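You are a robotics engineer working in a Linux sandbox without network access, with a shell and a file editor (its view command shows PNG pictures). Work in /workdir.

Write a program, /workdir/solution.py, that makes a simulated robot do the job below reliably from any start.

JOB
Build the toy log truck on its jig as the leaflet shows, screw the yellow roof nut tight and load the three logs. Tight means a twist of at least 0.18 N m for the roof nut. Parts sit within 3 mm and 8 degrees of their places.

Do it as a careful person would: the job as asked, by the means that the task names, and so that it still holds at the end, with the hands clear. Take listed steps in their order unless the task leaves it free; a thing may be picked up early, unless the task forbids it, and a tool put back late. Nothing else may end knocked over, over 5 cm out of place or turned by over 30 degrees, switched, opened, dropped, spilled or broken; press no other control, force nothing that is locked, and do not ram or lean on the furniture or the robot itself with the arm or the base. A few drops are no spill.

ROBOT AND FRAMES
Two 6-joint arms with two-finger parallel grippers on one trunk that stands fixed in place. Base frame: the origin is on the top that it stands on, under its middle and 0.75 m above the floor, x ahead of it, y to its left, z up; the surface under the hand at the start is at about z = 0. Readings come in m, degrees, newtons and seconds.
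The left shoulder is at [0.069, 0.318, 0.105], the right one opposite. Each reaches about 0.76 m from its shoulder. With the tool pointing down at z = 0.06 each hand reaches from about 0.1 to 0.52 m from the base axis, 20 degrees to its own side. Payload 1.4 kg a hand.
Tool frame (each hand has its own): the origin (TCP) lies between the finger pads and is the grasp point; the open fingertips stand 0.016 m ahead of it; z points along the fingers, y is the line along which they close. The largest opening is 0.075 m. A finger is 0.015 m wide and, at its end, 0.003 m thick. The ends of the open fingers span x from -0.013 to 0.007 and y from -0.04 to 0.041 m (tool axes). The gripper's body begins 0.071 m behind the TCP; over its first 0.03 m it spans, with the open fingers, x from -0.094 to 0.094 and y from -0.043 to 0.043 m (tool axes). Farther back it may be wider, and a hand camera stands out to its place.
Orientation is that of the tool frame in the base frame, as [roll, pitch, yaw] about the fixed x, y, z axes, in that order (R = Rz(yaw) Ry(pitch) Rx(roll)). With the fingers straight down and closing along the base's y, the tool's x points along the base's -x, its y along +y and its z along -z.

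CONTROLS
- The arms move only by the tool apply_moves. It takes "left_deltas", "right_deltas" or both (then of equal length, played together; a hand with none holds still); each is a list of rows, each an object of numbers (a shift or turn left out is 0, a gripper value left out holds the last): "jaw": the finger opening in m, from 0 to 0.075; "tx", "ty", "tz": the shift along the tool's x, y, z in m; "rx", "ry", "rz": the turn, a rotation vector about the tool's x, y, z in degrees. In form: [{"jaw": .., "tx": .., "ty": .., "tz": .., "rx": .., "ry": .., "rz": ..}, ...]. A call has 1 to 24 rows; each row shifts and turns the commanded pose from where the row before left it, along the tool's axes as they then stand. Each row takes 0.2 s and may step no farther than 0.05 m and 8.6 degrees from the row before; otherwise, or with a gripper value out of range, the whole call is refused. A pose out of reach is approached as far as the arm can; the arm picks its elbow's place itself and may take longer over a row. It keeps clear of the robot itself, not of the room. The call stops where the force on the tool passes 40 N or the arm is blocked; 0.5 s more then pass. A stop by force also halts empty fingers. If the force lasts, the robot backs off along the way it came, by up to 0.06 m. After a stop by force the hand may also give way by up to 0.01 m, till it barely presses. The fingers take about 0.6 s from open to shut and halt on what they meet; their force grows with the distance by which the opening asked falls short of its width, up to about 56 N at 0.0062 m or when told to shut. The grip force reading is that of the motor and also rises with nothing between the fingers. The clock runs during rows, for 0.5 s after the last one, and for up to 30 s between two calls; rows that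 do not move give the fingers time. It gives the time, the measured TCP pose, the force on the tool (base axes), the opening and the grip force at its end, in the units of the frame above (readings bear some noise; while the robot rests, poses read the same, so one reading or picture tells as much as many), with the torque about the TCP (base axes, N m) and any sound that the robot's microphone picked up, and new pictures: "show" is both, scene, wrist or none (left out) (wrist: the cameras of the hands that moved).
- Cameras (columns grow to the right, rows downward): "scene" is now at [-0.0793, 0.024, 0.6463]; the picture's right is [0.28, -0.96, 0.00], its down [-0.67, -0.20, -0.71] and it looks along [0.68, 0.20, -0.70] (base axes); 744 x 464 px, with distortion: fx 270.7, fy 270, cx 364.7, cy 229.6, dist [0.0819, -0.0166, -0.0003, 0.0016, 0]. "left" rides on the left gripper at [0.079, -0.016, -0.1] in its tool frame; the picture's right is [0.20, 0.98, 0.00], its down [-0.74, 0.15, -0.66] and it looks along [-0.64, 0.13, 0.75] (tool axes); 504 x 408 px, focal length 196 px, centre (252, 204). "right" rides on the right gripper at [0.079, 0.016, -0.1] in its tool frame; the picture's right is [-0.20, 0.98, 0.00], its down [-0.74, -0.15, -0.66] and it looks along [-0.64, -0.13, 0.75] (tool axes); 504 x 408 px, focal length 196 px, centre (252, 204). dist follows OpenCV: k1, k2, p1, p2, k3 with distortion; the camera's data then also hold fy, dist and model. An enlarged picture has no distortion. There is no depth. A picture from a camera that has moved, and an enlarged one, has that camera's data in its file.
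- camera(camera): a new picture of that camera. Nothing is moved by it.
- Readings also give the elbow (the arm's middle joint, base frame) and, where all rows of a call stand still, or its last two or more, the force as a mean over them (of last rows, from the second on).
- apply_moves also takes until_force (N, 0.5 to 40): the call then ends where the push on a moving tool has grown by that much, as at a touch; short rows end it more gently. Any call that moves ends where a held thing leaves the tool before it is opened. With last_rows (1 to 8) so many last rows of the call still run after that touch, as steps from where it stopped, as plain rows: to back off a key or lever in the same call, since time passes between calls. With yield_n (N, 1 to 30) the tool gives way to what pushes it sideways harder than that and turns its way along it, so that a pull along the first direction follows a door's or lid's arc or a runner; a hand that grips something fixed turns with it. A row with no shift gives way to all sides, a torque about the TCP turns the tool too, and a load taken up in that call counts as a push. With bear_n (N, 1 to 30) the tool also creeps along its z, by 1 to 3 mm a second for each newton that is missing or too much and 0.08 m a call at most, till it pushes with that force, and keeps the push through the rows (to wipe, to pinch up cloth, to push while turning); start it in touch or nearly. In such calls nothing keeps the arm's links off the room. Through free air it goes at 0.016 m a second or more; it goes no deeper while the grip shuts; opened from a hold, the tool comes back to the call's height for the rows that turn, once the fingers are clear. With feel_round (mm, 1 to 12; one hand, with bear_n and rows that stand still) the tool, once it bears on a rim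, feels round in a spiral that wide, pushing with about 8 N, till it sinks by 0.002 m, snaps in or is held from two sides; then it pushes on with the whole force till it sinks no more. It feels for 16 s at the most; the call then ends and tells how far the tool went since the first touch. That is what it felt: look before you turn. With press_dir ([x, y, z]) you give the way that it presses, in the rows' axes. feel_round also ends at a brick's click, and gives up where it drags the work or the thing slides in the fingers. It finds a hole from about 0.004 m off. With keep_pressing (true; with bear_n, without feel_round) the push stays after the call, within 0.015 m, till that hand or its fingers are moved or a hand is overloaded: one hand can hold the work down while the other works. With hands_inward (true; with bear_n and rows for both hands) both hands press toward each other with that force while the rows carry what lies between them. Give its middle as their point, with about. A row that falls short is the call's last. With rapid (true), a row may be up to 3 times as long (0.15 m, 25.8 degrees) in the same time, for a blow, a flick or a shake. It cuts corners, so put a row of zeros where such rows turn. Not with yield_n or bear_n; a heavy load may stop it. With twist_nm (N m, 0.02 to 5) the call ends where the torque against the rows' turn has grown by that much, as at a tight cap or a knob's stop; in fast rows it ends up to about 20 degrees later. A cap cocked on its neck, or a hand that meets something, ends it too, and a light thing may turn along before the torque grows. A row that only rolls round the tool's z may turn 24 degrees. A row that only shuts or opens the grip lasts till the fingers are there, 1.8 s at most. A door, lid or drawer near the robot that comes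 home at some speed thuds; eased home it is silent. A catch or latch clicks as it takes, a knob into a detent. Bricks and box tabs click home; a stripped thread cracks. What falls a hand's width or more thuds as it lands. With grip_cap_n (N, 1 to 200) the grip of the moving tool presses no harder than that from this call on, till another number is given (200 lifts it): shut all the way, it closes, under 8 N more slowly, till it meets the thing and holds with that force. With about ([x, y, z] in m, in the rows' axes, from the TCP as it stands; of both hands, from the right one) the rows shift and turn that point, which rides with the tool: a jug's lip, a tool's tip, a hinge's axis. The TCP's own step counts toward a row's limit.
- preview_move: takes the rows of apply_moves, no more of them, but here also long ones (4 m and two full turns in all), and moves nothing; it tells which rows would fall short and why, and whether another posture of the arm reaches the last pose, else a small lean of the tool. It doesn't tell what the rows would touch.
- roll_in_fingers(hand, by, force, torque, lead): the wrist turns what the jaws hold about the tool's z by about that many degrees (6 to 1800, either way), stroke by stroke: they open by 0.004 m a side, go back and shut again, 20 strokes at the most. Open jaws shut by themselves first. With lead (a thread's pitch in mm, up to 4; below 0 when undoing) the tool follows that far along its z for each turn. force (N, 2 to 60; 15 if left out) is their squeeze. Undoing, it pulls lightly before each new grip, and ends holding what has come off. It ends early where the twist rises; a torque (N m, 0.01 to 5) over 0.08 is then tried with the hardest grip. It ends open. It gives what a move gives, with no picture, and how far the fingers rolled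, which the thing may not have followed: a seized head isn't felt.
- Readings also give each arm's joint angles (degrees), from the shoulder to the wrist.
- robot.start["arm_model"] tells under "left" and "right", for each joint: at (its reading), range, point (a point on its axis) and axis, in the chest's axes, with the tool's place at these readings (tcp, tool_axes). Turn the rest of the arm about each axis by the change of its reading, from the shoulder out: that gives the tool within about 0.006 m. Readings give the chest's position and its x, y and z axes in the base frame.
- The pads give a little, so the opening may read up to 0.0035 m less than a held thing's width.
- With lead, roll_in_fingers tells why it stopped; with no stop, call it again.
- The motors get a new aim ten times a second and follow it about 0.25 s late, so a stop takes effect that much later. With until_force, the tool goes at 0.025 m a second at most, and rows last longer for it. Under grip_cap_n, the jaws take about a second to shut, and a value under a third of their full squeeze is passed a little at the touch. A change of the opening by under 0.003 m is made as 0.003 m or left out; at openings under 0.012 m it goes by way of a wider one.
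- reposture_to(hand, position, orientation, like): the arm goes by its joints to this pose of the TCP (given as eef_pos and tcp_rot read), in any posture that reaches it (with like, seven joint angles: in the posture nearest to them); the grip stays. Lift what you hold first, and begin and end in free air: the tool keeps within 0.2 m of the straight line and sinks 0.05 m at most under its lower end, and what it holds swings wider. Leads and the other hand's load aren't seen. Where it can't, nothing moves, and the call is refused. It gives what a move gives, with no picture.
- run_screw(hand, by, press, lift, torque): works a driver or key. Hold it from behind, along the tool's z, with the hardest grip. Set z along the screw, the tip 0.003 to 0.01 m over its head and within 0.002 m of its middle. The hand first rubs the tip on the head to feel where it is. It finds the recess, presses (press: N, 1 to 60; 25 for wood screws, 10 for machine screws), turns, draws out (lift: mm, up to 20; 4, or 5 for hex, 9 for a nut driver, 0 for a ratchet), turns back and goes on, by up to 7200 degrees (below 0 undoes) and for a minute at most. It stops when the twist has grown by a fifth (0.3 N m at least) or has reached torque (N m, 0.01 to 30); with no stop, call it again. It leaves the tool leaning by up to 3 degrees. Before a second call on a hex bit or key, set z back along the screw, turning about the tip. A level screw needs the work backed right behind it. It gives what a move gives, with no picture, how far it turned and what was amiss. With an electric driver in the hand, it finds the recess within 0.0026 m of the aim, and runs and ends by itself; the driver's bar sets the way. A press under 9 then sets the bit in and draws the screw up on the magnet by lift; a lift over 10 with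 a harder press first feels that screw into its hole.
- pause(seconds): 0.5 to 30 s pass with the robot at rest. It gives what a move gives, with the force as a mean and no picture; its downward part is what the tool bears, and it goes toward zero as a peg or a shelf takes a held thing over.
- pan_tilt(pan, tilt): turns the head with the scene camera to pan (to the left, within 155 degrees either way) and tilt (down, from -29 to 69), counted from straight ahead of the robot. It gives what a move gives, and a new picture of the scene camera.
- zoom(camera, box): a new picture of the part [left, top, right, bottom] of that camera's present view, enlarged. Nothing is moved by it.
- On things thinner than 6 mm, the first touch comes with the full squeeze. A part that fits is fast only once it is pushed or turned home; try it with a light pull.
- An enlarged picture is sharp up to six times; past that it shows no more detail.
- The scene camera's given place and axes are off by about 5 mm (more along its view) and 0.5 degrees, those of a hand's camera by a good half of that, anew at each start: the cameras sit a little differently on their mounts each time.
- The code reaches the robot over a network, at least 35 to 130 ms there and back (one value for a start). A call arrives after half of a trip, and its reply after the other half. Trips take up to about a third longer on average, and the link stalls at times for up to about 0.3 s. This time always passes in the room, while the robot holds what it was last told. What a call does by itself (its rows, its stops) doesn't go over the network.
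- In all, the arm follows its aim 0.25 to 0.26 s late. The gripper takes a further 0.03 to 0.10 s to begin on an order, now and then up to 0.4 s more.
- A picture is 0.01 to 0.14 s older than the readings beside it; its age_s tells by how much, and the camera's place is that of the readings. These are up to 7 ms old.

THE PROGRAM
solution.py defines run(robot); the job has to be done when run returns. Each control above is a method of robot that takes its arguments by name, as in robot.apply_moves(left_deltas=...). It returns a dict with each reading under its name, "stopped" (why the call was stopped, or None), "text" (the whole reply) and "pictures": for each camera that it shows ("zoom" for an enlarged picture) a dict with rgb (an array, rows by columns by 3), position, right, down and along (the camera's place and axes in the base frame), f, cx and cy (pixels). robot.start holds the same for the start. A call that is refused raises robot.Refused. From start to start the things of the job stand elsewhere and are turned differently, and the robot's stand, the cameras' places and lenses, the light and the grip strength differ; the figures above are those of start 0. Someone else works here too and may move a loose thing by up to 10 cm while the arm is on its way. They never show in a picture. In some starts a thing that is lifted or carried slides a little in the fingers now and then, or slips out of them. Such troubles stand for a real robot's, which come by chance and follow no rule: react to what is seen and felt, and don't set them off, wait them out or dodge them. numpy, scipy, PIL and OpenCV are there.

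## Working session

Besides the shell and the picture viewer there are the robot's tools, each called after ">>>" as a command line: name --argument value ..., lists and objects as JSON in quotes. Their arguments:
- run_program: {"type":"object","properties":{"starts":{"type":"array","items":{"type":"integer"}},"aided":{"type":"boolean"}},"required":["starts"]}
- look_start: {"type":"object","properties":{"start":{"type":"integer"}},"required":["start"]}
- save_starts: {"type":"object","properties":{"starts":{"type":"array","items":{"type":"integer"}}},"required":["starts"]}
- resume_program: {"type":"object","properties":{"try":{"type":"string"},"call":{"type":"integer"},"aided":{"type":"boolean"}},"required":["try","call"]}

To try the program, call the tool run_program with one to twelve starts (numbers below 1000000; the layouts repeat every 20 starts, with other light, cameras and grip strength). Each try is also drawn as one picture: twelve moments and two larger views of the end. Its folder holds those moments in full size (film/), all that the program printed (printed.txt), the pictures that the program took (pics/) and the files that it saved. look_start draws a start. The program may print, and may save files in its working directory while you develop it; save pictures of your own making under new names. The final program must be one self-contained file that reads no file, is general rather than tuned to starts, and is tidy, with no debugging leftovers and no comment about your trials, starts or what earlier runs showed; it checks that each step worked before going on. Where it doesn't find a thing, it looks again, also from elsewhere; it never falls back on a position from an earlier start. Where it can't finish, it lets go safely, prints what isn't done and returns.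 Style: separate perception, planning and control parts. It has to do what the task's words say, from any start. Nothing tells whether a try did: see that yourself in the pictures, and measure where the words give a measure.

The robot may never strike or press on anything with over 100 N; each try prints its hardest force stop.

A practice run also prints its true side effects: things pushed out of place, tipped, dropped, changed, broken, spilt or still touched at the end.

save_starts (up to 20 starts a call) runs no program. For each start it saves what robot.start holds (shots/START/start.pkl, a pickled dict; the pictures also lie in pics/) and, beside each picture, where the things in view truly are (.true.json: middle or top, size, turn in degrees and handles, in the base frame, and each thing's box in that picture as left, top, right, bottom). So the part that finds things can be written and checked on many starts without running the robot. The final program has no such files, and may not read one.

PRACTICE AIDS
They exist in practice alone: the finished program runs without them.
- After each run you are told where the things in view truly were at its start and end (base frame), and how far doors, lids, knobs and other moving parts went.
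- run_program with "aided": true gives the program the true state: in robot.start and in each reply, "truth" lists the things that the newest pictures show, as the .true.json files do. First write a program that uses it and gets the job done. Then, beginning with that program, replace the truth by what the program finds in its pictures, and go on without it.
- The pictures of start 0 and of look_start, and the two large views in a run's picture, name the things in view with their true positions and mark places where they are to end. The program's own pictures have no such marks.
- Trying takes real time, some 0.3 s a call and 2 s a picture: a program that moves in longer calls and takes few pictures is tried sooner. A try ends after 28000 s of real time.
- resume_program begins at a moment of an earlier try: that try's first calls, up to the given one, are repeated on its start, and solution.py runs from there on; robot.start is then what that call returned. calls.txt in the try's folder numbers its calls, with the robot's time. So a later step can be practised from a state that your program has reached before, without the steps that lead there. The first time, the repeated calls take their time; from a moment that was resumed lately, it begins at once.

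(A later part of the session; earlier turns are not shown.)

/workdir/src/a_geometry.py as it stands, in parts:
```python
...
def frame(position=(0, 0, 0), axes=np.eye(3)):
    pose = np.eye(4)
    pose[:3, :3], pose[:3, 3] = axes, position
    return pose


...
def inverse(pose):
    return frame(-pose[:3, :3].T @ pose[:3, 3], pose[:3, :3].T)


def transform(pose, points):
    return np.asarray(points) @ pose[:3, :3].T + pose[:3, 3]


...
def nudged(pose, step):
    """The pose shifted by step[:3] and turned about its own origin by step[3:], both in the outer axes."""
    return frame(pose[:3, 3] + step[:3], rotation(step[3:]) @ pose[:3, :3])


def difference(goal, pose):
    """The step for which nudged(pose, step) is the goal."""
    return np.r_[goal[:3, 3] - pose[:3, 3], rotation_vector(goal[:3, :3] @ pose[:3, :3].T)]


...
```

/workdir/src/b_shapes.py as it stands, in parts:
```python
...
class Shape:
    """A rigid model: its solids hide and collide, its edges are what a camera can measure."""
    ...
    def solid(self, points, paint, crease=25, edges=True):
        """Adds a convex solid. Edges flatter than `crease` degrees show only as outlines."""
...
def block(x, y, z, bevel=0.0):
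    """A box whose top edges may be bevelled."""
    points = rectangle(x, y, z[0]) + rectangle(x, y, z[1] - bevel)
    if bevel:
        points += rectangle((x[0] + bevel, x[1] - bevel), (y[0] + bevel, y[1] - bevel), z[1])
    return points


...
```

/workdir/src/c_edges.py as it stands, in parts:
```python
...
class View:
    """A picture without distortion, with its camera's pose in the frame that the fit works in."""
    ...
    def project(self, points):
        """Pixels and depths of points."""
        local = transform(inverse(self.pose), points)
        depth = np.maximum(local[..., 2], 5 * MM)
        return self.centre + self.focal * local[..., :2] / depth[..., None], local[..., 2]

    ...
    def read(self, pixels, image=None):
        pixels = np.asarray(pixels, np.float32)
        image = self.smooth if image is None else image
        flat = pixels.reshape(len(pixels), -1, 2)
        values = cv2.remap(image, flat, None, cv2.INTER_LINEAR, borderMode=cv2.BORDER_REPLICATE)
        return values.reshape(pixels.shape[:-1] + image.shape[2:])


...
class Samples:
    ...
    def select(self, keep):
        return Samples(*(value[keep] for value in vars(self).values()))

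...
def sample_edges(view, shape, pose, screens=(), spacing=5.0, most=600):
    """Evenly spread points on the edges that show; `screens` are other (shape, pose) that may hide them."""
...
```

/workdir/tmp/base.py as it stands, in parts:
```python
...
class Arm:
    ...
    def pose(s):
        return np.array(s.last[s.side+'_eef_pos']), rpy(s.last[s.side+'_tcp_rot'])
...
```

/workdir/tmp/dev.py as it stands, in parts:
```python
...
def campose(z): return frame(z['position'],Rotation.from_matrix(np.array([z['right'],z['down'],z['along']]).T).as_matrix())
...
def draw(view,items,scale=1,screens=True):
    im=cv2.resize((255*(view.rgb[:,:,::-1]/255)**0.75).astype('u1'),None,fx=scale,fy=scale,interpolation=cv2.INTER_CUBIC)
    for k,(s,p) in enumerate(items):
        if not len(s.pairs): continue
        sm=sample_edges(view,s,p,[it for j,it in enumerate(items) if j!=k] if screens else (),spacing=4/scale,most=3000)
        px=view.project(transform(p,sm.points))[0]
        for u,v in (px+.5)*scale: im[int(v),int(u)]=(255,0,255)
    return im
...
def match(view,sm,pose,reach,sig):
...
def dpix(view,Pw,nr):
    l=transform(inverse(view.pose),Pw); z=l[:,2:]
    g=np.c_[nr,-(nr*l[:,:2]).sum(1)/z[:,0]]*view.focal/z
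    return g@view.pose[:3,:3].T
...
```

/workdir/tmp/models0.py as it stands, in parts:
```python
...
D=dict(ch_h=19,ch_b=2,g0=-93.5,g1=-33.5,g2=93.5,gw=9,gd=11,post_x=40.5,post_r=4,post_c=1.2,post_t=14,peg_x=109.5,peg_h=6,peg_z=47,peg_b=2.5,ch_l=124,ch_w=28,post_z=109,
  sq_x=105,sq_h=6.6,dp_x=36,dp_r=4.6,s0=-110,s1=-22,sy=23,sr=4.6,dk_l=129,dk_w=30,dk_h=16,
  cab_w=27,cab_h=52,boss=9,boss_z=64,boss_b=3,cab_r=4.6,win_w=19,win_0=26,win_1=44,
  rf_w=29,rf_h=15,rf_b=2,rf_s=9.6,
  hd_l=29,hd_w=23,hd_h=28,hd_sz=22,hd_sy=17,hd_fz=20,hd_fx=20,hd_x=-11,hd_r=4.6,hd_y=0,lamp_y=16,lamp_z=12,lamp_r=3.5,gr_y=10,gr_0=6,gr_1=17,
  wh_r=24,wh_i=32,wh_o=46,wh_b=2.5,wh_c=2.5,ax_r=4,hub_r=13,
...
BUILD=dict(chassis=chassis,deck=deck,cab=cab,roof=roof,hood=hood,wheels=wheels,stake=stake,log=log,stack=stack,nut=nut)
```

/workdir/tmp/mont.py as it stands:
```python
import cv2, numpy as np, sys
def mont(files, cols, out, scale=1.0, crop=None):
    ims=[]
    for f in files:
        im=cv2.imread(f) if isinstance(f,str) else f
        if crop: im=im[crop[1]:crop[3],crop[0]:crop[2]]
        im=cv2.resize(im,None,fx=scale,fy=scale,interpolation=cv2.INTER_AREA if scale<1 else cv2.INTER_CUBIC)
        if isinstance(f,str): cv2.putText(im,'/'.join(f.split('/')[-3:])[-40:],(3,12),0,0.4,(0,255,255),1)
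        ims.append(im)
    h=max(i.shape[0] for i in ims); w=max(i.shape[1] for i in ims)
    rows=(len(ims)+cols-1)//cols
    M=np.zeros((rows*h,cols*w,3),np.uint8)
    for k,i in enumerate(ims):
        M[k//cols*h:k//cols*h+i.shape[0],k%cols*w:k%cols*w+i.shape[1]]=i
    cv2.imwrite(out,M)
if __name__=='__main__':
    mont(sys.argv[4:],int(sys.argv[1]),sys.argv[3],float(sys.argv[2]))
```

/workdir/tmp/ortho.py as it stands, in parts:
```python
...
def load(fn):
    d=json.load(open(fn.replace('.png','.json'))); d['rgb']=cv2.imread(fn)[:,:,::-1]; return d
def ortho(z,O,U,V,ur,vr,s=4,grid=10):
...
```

View /workdir/tmp/m.png

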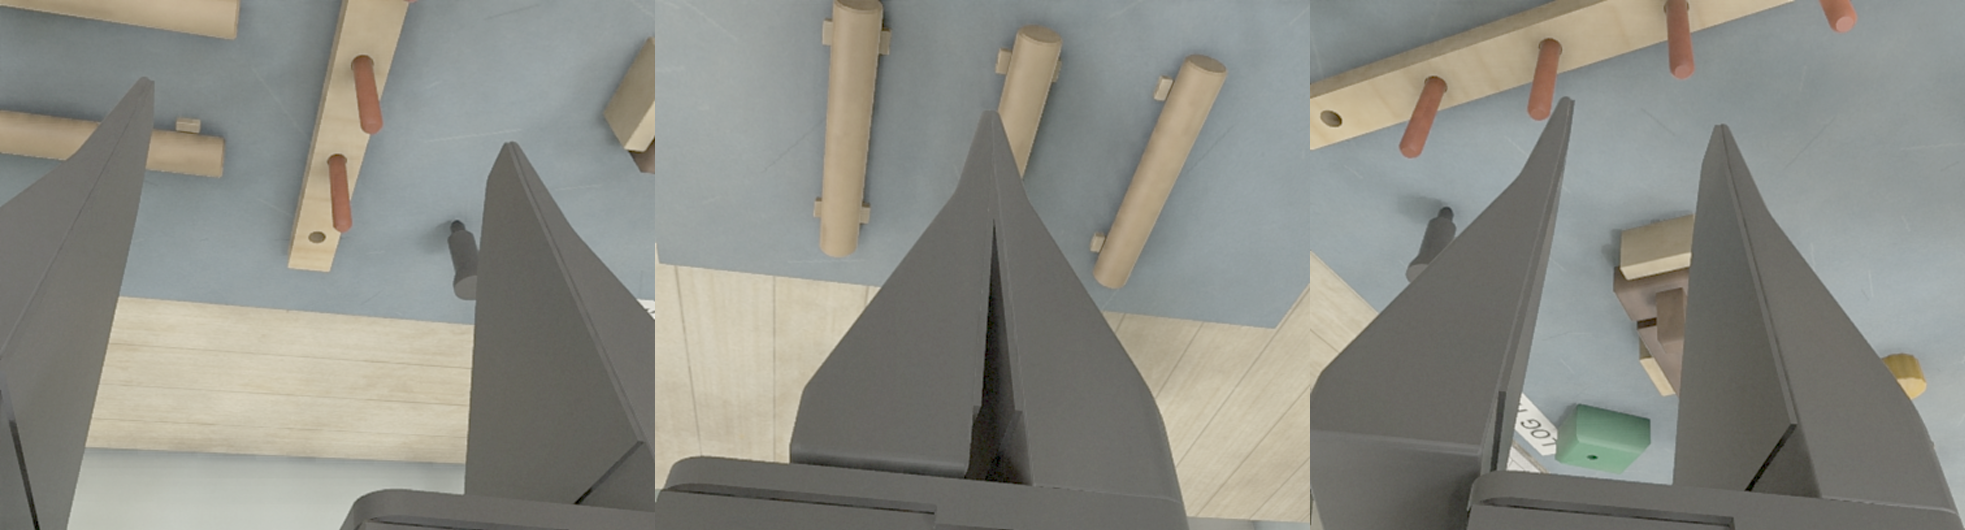

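```bash
cd /workdir; cat >> tmp/dev.py <<'E'
def bundle(groups,objs,BUILD,D,free,sched,dsig=3.0,verbose=True,most=150):
    """groups: dict(views,pose,prior=(pose,sig6),items=[(obj index, extra pose)], screens); objs: list of dict(name,pose,prior,sig)"""
    ng,no,nd=len(groups),len(objs),len(free); N=6*ng+6*no+nd; D0=dict(D)
    for reach,sig in sched:
        S={k:f(D) for k,f in BUILD.items()}; dS={k:[] for k in S}
        for j,key in enumerate(free):
            d=dict(D); d[key]+=0.01
            for k,f in BUILD.items():
                if key in KEYS[k]: dS[k].append((j,(f(d).points-S[k].points)/0.01))
        H=np.zeros((N,N)); b=np.zeros(N); rs=[]
        for gi,g in enumerate(groups):
            sl=slice(6*gi,6*gi+6); W=1/np.array(g['sig'])**2; H[sl,sl]+=np.diag(W); b[sl]+=W*difference(g['prior'],g['pose'])
            items=[(S[objs[i]['name']],objs[i]['pose']@e) for i,e in g['items']]
            scr=[(s,g['pose']@p) for s,p in g.get('screens',[])]
            for v in g['views']:
                v.pose=g['pose']
                for k,(s,p) in enumerate(items):
                    oi=g['items'][k][0]
                    c,dep=v.project(p[:3,3]); 
                    if dep>g.get('far',0.35) or not len(s.pairs): continue
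                    sm=sample_edges(v,s,p,[it for j,it in enumerate(items) if j!=k]+scr,most=most)
                    if g.get('outline'): sm=sm.select(sm.outline&(sm.points[:,2]>-0.045))
                    if len(sm.edge)<3: continue
                    px,nr,off,w=match(v,sm,p,reach,sig); Pw=transform(p,sm.points); gr=dpix(v,Pw,nr)
                    rs.append(np.c_[off,w])
                    cols=[-gr,-np.cross(Pw-v.pose[:3,3],gr),gr,np.cross(Pw-objs[oi]['pose'][:3,3],gr)]; idx=list(range(6*gi,6*gi+6))+list(range(6*ng+6*oi,6*ng+6*oi+6))
                    for j,dp in dS[objs[oi]['name']]:
                        pr=s.pairs[sm.edge]; d3=(dp[pr[:,0]]*(1-sm.share[:,None])+dp[pr[:,1]]*sm.share[:,None])@p[:3,:3].T
                        cols.append((d3*gr).sum(1)[:,None]); idx.append(6*ng+6*no+j)
                    J=np.hstack(cols); w=w*0.3; H[np.ix_(idx,idx)]+=J.T@(J*w[:,None]); b[idx]+=J.T@(w*off)
        for oi,o in enumerate(objs):
            sl=slice(6*ng+6*oi,6*ng+6*oi+6); W=1/np.array(o['sig'])**2; H[sl,sl]+=np.diag(W); b[sl]+=W*difference(o['prior'],o['pose'])
        for j,key in enumerate(free):
            H[-nd+j,-nd+j]+=1/dsig**2; b[-nd+j]+=(D0[key]-D[key])/dsig**2
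        st=np.linalg.solve(H,b)
        for gi,g in enumerate(groups): g['pose']=nudged(g['pose'],st[6*gi:6*gi+6])
        for oi,o in enumerate(objs): o['pose']=nudged(o['pose'],st[6*ng+6*oi:6*ng+6*oi+6])
        for j,key in enumerate(free): D[key]+=float(st[-nd+j])
        rs=np.vstack(rs)
        if verbose: print(reach,sig,'rms',np.sqrt((rs[:,0]**2*rs[:,1]).sum()/rs[:,1].sum()).round(2),'w',rs[:,1].mean().round(3),flush=True)
    for g in groups:
        for v in g['views']: v.pose=g['pose']
    sd=np.sqrt(np.diag(np.linalg.inv(H)))[N-nd:]
    print(', '.join(f'{k}={D[k]:.2f}({s:.2f})' for k,s in zip(free,sd)))
class Spy(dict):
    def __getitem__(s,k): s.used.add(k); return dict.__getitem__(s,k)
def keys(BUILD,D):
    out={}
    for k,f in BUILD.items():
        s=Spy(D); s.used=set(); f(s); out[k]=s.used
    return out
def tool(last,side='left'): return frame(last[side+'_eef_pos'],Rotation.from_euler('xyz',last[side+'_tcp_rot'],degrees=True).as_matrix())
MOUNT=frame([0.079,-0.0163,-0.0999],Rotation.from_matrix([[0.2025,-0.7383,-0.6433],[0.9793,0.1525,0.1335],[0,-0.657,0.7539]]).as_matrix())
E
cat > tmp/t5.py <<'E'
exec(open('/workdir/tmp/dev.py').read())
F=dict(tz=13,tx0=-4,tx1=7,tt=1.8,kz=-12,kt=5.5,kx0=-22,fx=8,bz=-55,bt=24,bx0=-58,toe=2.7,gap=0,bfx=8)
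def finger(d,sg):
    ring=lambda z,x0,x1,t:[(x,sg*y,z) for x in(x0,x1) for y in(d['gap']+d['toe']*(d['tz']-z)/70,t)]
    a=ring(d['tz'],d['tx0'],d['tx1'],d['tt']);b=ring(d['kz'],d['kx0'],d['fx'],d['kt']);c=ring(d['bz'],d['bx0'],d['bfx'],d['bt'])
    return Shape().solid(a+b,'black').solid(b+c,'black')
B=dict(fl=lambda d:finger(d,-1),fr=lambda d:finger(d,1)); KEYS=keys(B,F)
objs=[dict(name=n,pose=np.eye(4),prior=np.eye(4),sig=[1e-6]*6) for n in B]
groups=[]
def add(pics,w,sig):
    groups.append(dict(views=[View(z,MOUNT) for z in pics],pose=MOUNT.copy(),prior=MOUNT,sig=sig,items=[(0,frame([0,-w/2,0])),(1,frame([0,w/2,0]))],outline=True))
sig=[.002]*3+[.25*DEG]*3
ms=[]
for i in range(20):
    s=pickle.load(open(f'/workdir/shots/{i}/start.pkl','rb')); add([s['pictures']['left']],0.075,sig); ms.append(inverse(tool(s))@campose(s['pictures']['left']))
print(np.mean(ms,0))
o=pickle.load(open('/workdir/runs/005_start0/views.pkl','rb'))
for i in(11,14,17,20,23): add([o[i][1]],o[i][2]['left_width'],[.004]*3+[.5*DEG]*3)
bundle(groups,objs,B,F,[],[(10,6),(8,4),(6,3)],verbose=False) if 0 else None
bundle(groups,objs,B,F,['tt'],[(12,8),(10,6),(8,4),(6,3)])
bundle(groups,objs,B,F,[k for k in F],[(8,4),(6,3),(6,2),(4,1.5),(4,1.5),(4,1),(3,1),(3,1)])
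for g in groups: d=difference(g['pose'],MOUNT); print(np.round(d[:3]*1e3,1),np.round(d[3:]/DEG,2),end=' | ')
S={k:f(F) for k,f in B.items()}
mont([draw(groups[i]['views'][0],[(S[objs[j]['name']],e) for j,e in groups[i]['items']]) for i in(1,5,9,20,22,24)],3,'/workdir/tmp/m.png',1.2)
E
python3 tmp/t5.py
```

```text
[[ 0.2032 -0.7383 -0.6431  0.0788]
 [ 0.9791  0.1532  0.1335 -0.0164]
 [ 0.     -0.6568  0.7541 -0.0999]
 [ 0.      0.      0.      1.    ]]
12 8 rms 3.8 w 0.737
10 6 rms 1.94 w 0.798
8 4 rms 1.38 w 0.776
6 3 rms 1.14 w 0.743
tt=3.02(0.11)
8 4 rms 1.35 w 0.772
6 3 rms 0.89 w 0.777
6 2 rms 0.68 w 0.757
4 1.5 rms 0.55 w 0.731
4 1.5 rms 0.54 w 0.732
4 1 rms 0.43 w 0.687
3 1 rms 0.42 w 0.685
3 1 rms 0.42 w 0.686
tz=10.36(0.63), tx0=-1.14(0.67), tx1=9.66(0.52), tt=2.01(0.18), kz=-8.19(0.58), kt=5.46(0.23), kx0=-20.18(0.60), fx=7.92(0.51), bz=-54.09(2.23), bt=23.51(0.96), bx0=-59.28(1.94), toe=3.78(0.23), gap=-1.41(0.14), bfx=8.53(0.61)
[-1.5  0.2  1.4] [-0.06 -0.    0.05] | [ 0.1 -1.9 -3.9] [-0.1  -0.08  0.12] | [ 3.   2.  -3.3] [-0.13 -0.04 -0.05] | [-2.  -2.1  0.5] [-0.05 -0.07  0.14] | [-3.3  1.2  4.9] [ 0.01  0.   -0.05] | [2.2 3.6 2.3] [-0.19  0.1  -0.05] | [-0.7  0.   0.8] [-0.02 -0.02  0.  ] | [-2.9  0.9  1.8] [-0.05 -0.04 -0.01] | [ 2.9 -0.3 -5.6] [-0.14 -0.07  0.05] | [-0.8 -0.2 -0.5] [-0.06 -0.04  0.06] | [ 2.3 -0.1  2.8] [-0.11  0.07  0.03] | [-1.6  1.5 -0. ] [-0.01 -0.03 -0.07] | [-3.9  1.6  1.6] [-0.15 -0.04  0.05] | [ 0.1 -2.  -0.3] [ 0.05 -0.04  0.03] | [ 5.1 -2.2 -4.1] [-0.06  0.    0.06] | [ 1.1 -0.5 -2.8] [-0.06 -0.07  0.02] | [ 1.6 -2.3  0.5] [-0.11  0.04  0.13] | [ 0.9 -0.1  0.2] [ 0.03  0.03 -0.05] | [-2.4  1.2 -1.4] [-0.05 -0.11 -0.02] | [-0.4  3.5  0.3] [-0.16 -0.02 -0.06] | [-1.3 -0.4  2.1] [-0.32 -0.23 -0.06] | [-1.3 -0.7  2.3] [-0.45 -0.29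 -0.12] | [-1.8  0.   2.7] [ 0.05  0.4  -0.03] | [-1.7 -0.   2.5] [ 0.07  0.38 -0.06] | [-4.2  0.1  6.3] [-0.22 -0.02 -0.26] | 
```

View /workdir/tmp/m.png

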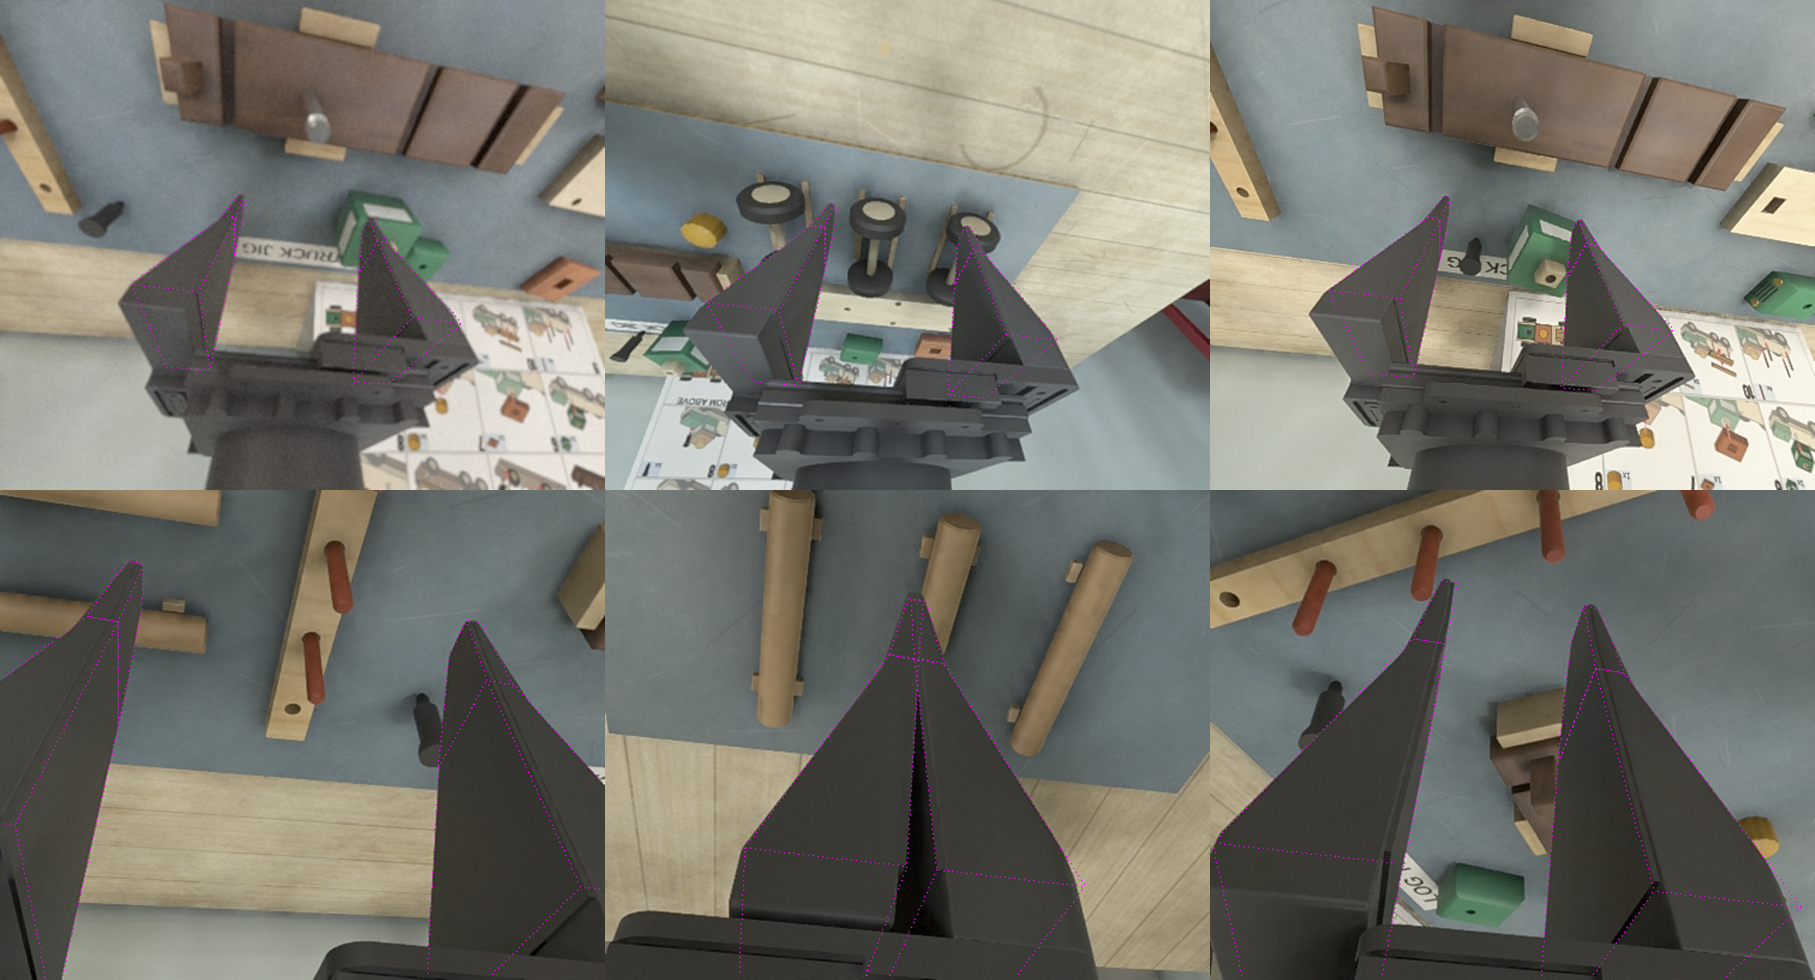

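```bash
cd /workdir; python3 - <<'E'
s=open('tmp/dev.py').read()
s=s.replace("""            items=[(S[objs[i]['name']],objs[i]['pose']@e) for i,e in g['items']]
""","")
s=s.replace("""                v.pose=g['pose']
                for k,(s,p) in enumerate(items):
                    oi=g['items'][k][0]""","""                v.pose=g['pose']; its=getattr(v,'items',g['items'])
                items=[(S[objs[i]['name']],objs[i]['pose']@e) for i,e in its]
                for k,(s,p) in enumerate(items):
                    oi=its[k][0]""")
open('tmp/dev.py','w').write(s)
s=open('tmp/t5.py').read()
s=s.replace("for i in(11,14,17,20,23): add([o[i][1]],o[i][2]['left_width'],[.004]*3+[.5*DEG]*3)","""o6=pickle.load(open('/workdir/runs/006_start0/views.pkl','rb'))
sel=[o[11],o[14],o[23],o6[22],o6[26],o6[6]]
add([x[1] for x in sel],0,sig)
for v,x in zip(groups[-1]['views'],sel): w=x[2]['left_width']; print(w); v.items=[(0,frame([0,-w/2,0])),(1,frame([0,w/2,0]))]
""").replace("F=dict(tz=13,tx0=-4,tx1=7,tt=1.8,kz=-12,kt=5.5,kx0=-22,fx=8,bz=-55,bt=24,bx0=-58,toe=2.7,gap=0,bfx=8)","F=dict(tz=11,tx0=-2,tx1=9,tt=2,kz=-8,kt=5.5,kx0=-20,fx=8,bz=-55,bt=24,bx0=-58,toe=3,gap=-1,bfx=8)")
s=s[:s.index("S={k")]
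open('tmp/t5.py','w').write(s)
E
python3 tmp/t5.py | tail -4
```

```text
3 1 rms 0.42 w 0.696
3 1 rms 0.42 w 0.696
tz=12.56(0.58), tx0=-2.31(0.69), tx1=8.56(0.50), tt=2.77(0.20), kz=-1.01(0.57), kt=6.17(0.25), kx0=-17.75(0.59), fx=5.14(0.51), bz=-51.97(2.26), bt=22.38(0.81), bx0=-62.01(2.01), toe=3.88(0.28), gap=-0.55(0.11), bfx=8.78(0.62)
[-1.3 -0.   1.4] [-0.02  0.01  0.05] | [ 0.3 -2.3 -4.1] [-0.04 -0.08  0.12] | [ 3.2  1.7 -3.3] [-0.09 -0.02 -0.06] | [-1.9 -2.4  0.3] [ 0.02 -0.04  0.14] | [-3.2  0.9  4.7] [ 0.06  0.03 -0.04] | [2.4 3.3 2.2] [-0.15  0.1  -0.05] | [-0.5 -0.3  0.5] [ 0.03 -0.    0.01] | [-2.8  0.7  1.6] [-0.01 -0.04 -0.01] | [ 3.  -0.6 -5.6] [-0.1  -0.06  0.05] | [-0.6 -0.5 -0.6] [-0.03 -0.02  0.06] | [ 2.5 -0.4  2.7] [-0.06  0.1   0.04] | [-1.5  1.3 -0.1] [ 0.03 -0.03 -0.06] | [-3.8  1.3  1.6] [-0.11 -0.03  0.05] | [ 0.3 -2.3 -0.4] [ 0.1  -0.02  0.04] | [ 5.2 -2.6 -3.9] [0.   0.01 0.05] | [ 1.4 -0.8 -2.9] [-0.03 -0.06  0.03] | [ 1.8 -2.6  0.4] [-0.06  0.05  0.14] | [ 1.1 -0.4  0.1] [ 0.07  0.03 -0.03] | [-2.2  0.9 -1.5] [-0.01 -0.09 -0.02] | [-0.2  3.3  0.2] [-0.14  0.01 -0.05] | [-1.2  0.   1.6] [-0.08 -0.08  0.15] | 
```

```bash
cd /workdir; sed -i "s/d\['fx'\]/d['tx1']/; s/d\['bfx'\]/d['tx1']/; s/\[k for k in F\]/[k for k in F if k not in ('fx','bfx')]/" tmp/t5.py; python3 tmp/t5.py | tail -3 | cut -c1-400
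cat >> tmp/dev.py <<'E'
def hand_shape(w):
    s=Shape()
    for sg in(-1,1):
        ring=lambda z,x0,x1,y0,t:[(x,sg*(y+w*500),z) for x in(x0,x1) for y in(y0,t)]
        a=ring(14,-4,10,-2,3.5);b=ring(-6,-22,10,-1,7);c=ring(-52,-64,10,1.5,26);e=ring(-80,-94,12,1,27)
        s.solid(a+b,'black',edges=False).solid(b+c,'black',edges=False).solid(c+e,'black',edges=False)
    s.solid(block((-94,10),(-47,47),(-100,-63)),'black',edges=False)
    return s
E
cat > tmp/t6.py <<'E'
exec(open('/workdir/tmp/dev.py').read())
gs,OBJ=pickle.load(open('/workdir/tmp/groups.pkl','rb'))
D.update(sq_x=109,dp_x=40,s0=-106,s1=-18)
KEYS=keys(BUILD,D)
objs=[dict(name=n,pose=p.copy(),prior=p,sig=[.0004,.0004,.0003,.1*DEG,.1*DEG,.4*DEG]) for n,p in OBJ]
for o in objs:
    if o['name']=='stake': o['sig'][3:5]=[1*DEG]*2
M=nudged(MOUNT,np.r_[-.0012,0,.0016,0,0,0])
groups=[dict(views=[View(z,g['pose']) for z in g['pics']],pose=g['pose'],prior=g['pose'],sig=[.01]*3+[2*DEG]*3,items=[(i,np.eye(4)) for i in range(len(objs))],screens=[(hand_shape(g['last']['left_width']),inverse(M))],tag=g['tag'],last=g['last'],rep=g['rep']) for g in gs if g['tag']!='own']
free=[k for k in D if k not in('dk_l','dk_w','ch_l','post_t')]
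bundle(groups,objs,BUILD,D,['sq_x','dp_x','s0','s1'],[(12,7),(10,5)],most=60)
bundle(groups,objs,BUILD,D,free,[(10,5),(10,4),(8,3),(6,2),(5,2),(4,1.5),(4,1.2),(3,1)],dsig=1.0,most=100)
pickle.dump((groups,objs,D),open('/workdir/tmp/ba.pkl','wb'))
E
time python3 tmp/t6.py
cat > tmp/t7.py <<'E'
exec(open('/workdir/tmp/dev.py').read())
groups,objs,D=pickle.load(open('/workdir/tmp/ba.pkl','rb'))
S={k:f(D) for k,f in BUILD.items()}
vs=[v for g in groups for v in g['views']]
items=[(S[o['name']],o['pose']) for o in objs]
mont([draw(vs[int(i)],items) for i in sys.argv[1:]],4,'/workdir/tmp/m.png')
E
python3 tmp/t7.py 7 3 12 73 27 30 36 37 54 60 63 68
```

```text
3 1 rms 0.42 w 0.692
tz=13.51(0.54), tx0=-2.65(0.67), tx1=7.80(0.46), tt=3.56(0.19), kz=-2.67(0.57), kt=3.82(0.21), kx0=-19.74(0.59), bz=-52.49(2.25), bt=23.75(0.92), bx0=-61.14(1.93), toe=3.34(0.22), gap=-0.37(0.10)
[-1.3 -0.   1.3] [0.01 0.01 0.02] | [ 0.3 -2.2 -4. ] [-0.03 -0.08  0.1 ] | [ 3.3  1.7 -3.4] [-0.07 -0.05 -0.08] | [-1.9 -2.4  0.4] [ 0.05 -0.04  0.11] | [-3.2  0.9  4.8] [ 0.09  0.02 -0.06] | [2.4 3.4 2.3] [-0.16  0.12 -0.04] | [-0.5 -0.3  0.6] [ 0.05 -0.02 -0.01] | [-2.8  0.7  1.7] [ 0.03 -0.05 -0.04] | [ 3.  -0.6 -5.6] [-0.07 -0.06  0.03] | [-0.6 -0.5 -0.6] [ 0.01 -0.03  0.03] | [ 2.5 -0.4  2.8]
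12 7 rms 2.32 w 0.749
10 5 rms 1.65 w 0.74
sq_x=111.17(0.11), dp_x=40.91(0.16), s0=-105.55(0.13), s1=-21.11(0.13)
10 5 rms 1.58 w 0.74
10 4 rms 1.16 w 0.749
8 3 rms 0.93 w 0.737
6 2 rms 0.73 w 0.709
5 2 rms 0.69 w 0.716
4 1.5 rms 0.58 w 0.692
4 1.2 rms 0.5 w 0.671
3 1 rms 0.44 w 0.649
ch_h=16.29(0.11), ch_b=0.03(0.03), g0=-93.03(0.07), g1=-33.00(0.07), g2=92.04(0.07), gw=8.70(0.05), gd=8.98(0.11), post_x=41.87(0.16), post_r=3.80(0.03), post_c=0.89(0.37), peg_x=111.66(0.14), peg_h=6.60(0.07), peg_z=47.74(0.25), peg_b=1.67(0.16), ch_w=27.86(0.03), post_z=109.09(0.43), sq_x=110.98(0.10), sq_h=6.41(0.08), dp_x=40.99(0.13), dp_r=4.32(0.09), s0=-105.09(0.10), s1=-21.07(0.10), sy=22.82(0.06), sr=4.25(0.04), dk_h=14.43(0.07), cab_w=26.97(0.03), cab_h=50.18(0.10), boss=8.86(0.06), boss_z=62.33(0.14), boss_b=1.70(0.17), cab_r=4.31(0.13), win_w=19.19(0.07), win_0=25.98(0.11), win_1=44.55(0.12), rf_w=28.79(0.04), rf_h=13.02(0.09), rf_b=0.90(0.07), rf_s=9.25(0.06), hd_l=29.08(0.07), hd_w=22.85(0.05), hd_h=26.92(0.16), hd_sz=23.30(0.18), hd_sy=19.86(0.13), hd_fz=17.89(0.17), hd_fx=22.49(0.10), hd_x=-7.85(0.13), hd_r=4.24(0.08), hd_y=0.01(0.12), lamp_y=16.52(0.20), lamp_z=11.09(0.21), lamp_r=3.45(0.14), gr_y=11.02(0.16), gr_0=5.92(0.21), gr_1=15.84(0.21), wh_r=23.91(0.03), wh_i=31.14(0.05), wh_o=46.09(0.04), wh_b=3.32(0.08), wh_c=2.95(0.03), ax_r=3.93(0.03), hub_r=13.13(0.11), st_r=3.94(0.03), st_b=1.43(0.08), st_c=2.28(0.23), st_l=56.00(0.33), lg_r=9.01(0.02), lg_l=61.86(0.17), lg_b=1.05(0.05), ex_p=3.67(0.20), ex_b=1.75(0.52), ex_pz=11.73(0.39), ex_r=6.95(0.06), ex_z=33.95(0.46), ex_t=9.47(0.06), ex_tz=40.00(0.47), ex_h=43.97(0.33), nt_r=14.48(0.03), nt_h=18.10(0.14)
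real	0m18.950s
user	0m18.073s
sys	0m1.137s
```

View /workdir/tmp/m.png

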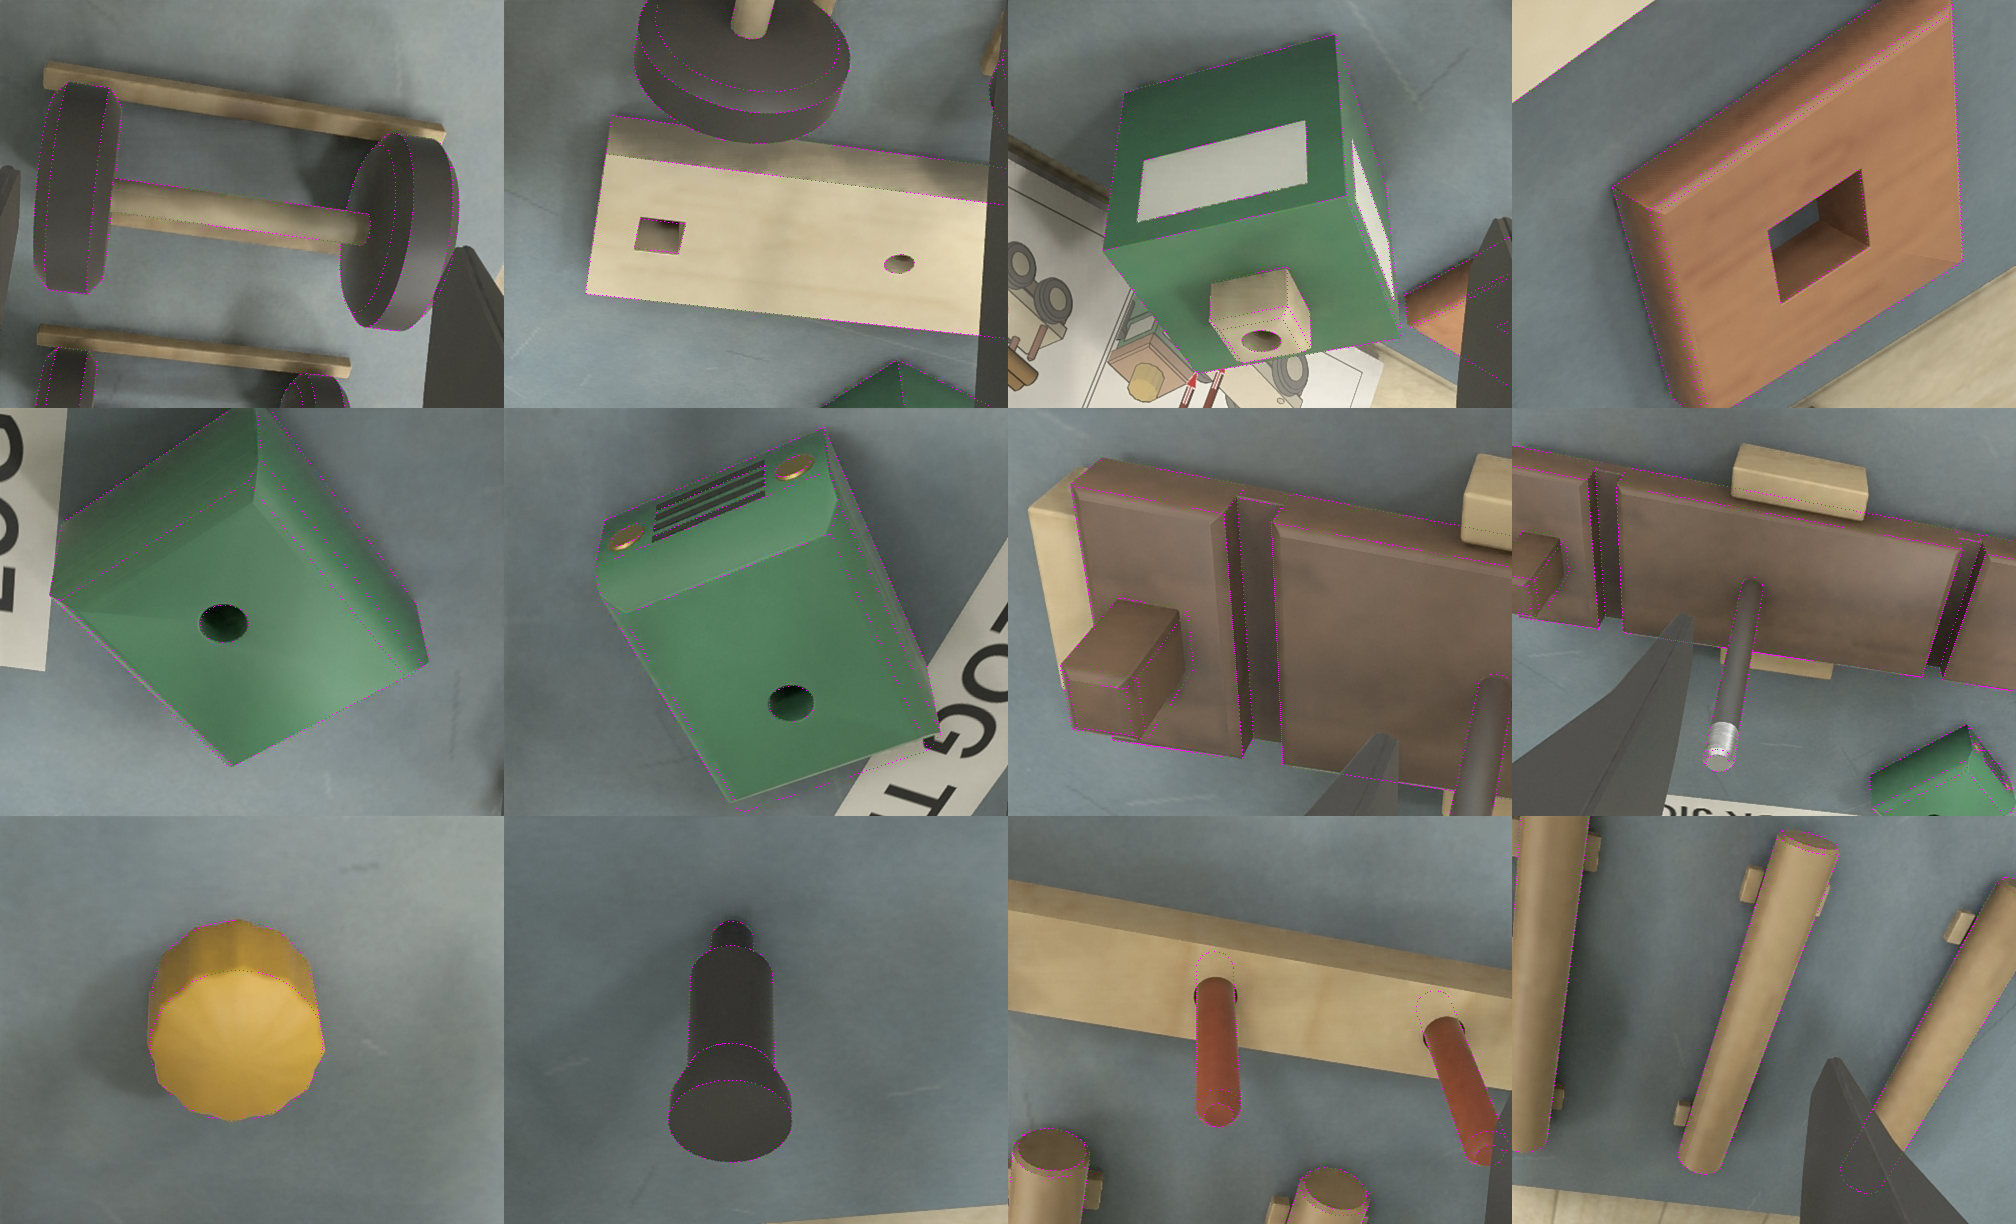

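```bash
cd /workdir; cat > tmp/t8.py <<'E'
exec(open('/workdir/tmp/dev.py').read())
groups,objs,D=pickle.load(open('/workdir/tmp/ba.pkl','rb'))
for o in objs: d=difference(o['pose'],o['prior']); print(o['name'],np.round(d[:3]*1e3,1),np.round(d[3:]/DEG,1),end='; ')
vs=[v for g in groups for v in g['views']]
from ortho import ortho
def pic(v): return dict(rgb=v.rgb.astype('u1'),f=v.focal,cx=v.centre[0]+.5,cy=v.centre[1]+.5,position=v.pose[:3,3],right=v.pose[:3,0],down=v.pose[:3,1],along=v.pose[:3,2])
H=objs[3]['pose']; C=objs[0]['pose']
def O(i,T,o,U,V,ur,vr,s,grid=5): return ortho(pic(vs[i]),transform(T,np.array(o)*MM),T[:3,:3]@U,T[:3,:3]@V,ur,vr,s,grid)
ims=[O(30,H,[29,0,0],Y,-Z,(-30,30),(-40,5),10),O(21,H,[0,23,0],X,-Z,(-35,35),(-40,5),9),O(27,H,[-29,0,0],Y,-Z,(-30,30),(-40,5),10),
 O(36,C,[0,-28,0],X,-Z,(70,130),(-35,10),10),O(42,C,[124,0,0],Y,-Z,(-35,35),(-35,10),9),O(36,C,[0,-6,0],X,-Z,(85,140),(-55,-10),10)]
mont(ims,3,'/workdir/tmp/m.png')
E
python3 tmp/t8.py
```

```text
chassis [-0.   0.  -0.4] [-0.1  0.2  0. ]; deck [-0.   0.2  0.7] [-0.1  0.1  0. ]; cab [0.2 0.2 0.6] [-0.1 -0.   0.5]; hood [ 0.3 -0.2  0.6] [-0.1  0.   0.5]; roof [0.2 0.3 0.3] [-0.1  0.2  0. ]; stack [-0.2 -0.1 -0. ] [-0. -0.  0.]; nut [-0.3 -0.  -0.3] [-0. -0.  0.]; wheels [-0.1 -0.1 -0.3] [-0.   0.2 -0. ]; wheels [-0.  -0.1 -0.4] [0.  0.  0.1]; wheels [-0.  -0.  -0.6] [ 0.   0.  -0.1]; stake [-0. -0. -0.] [ 0.2  0.1 -0. ]; stake [ 0.  0. -0.] [0.3 0.  0. ]; stake [-0.1 -0.1 -0. ] [ 0.2  0.1 -0. ]; stake [-0.3  0.  -0.1] [0.4 0.4 0. ]; log [ 0.3 -0.1 -0.1] [-0.  0. -0.]; log [0.  0.  0.1] [-0. -0.  0.]; log [ 0.  -0.  -0.1] [-0.  -0.   0.1]; 
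```

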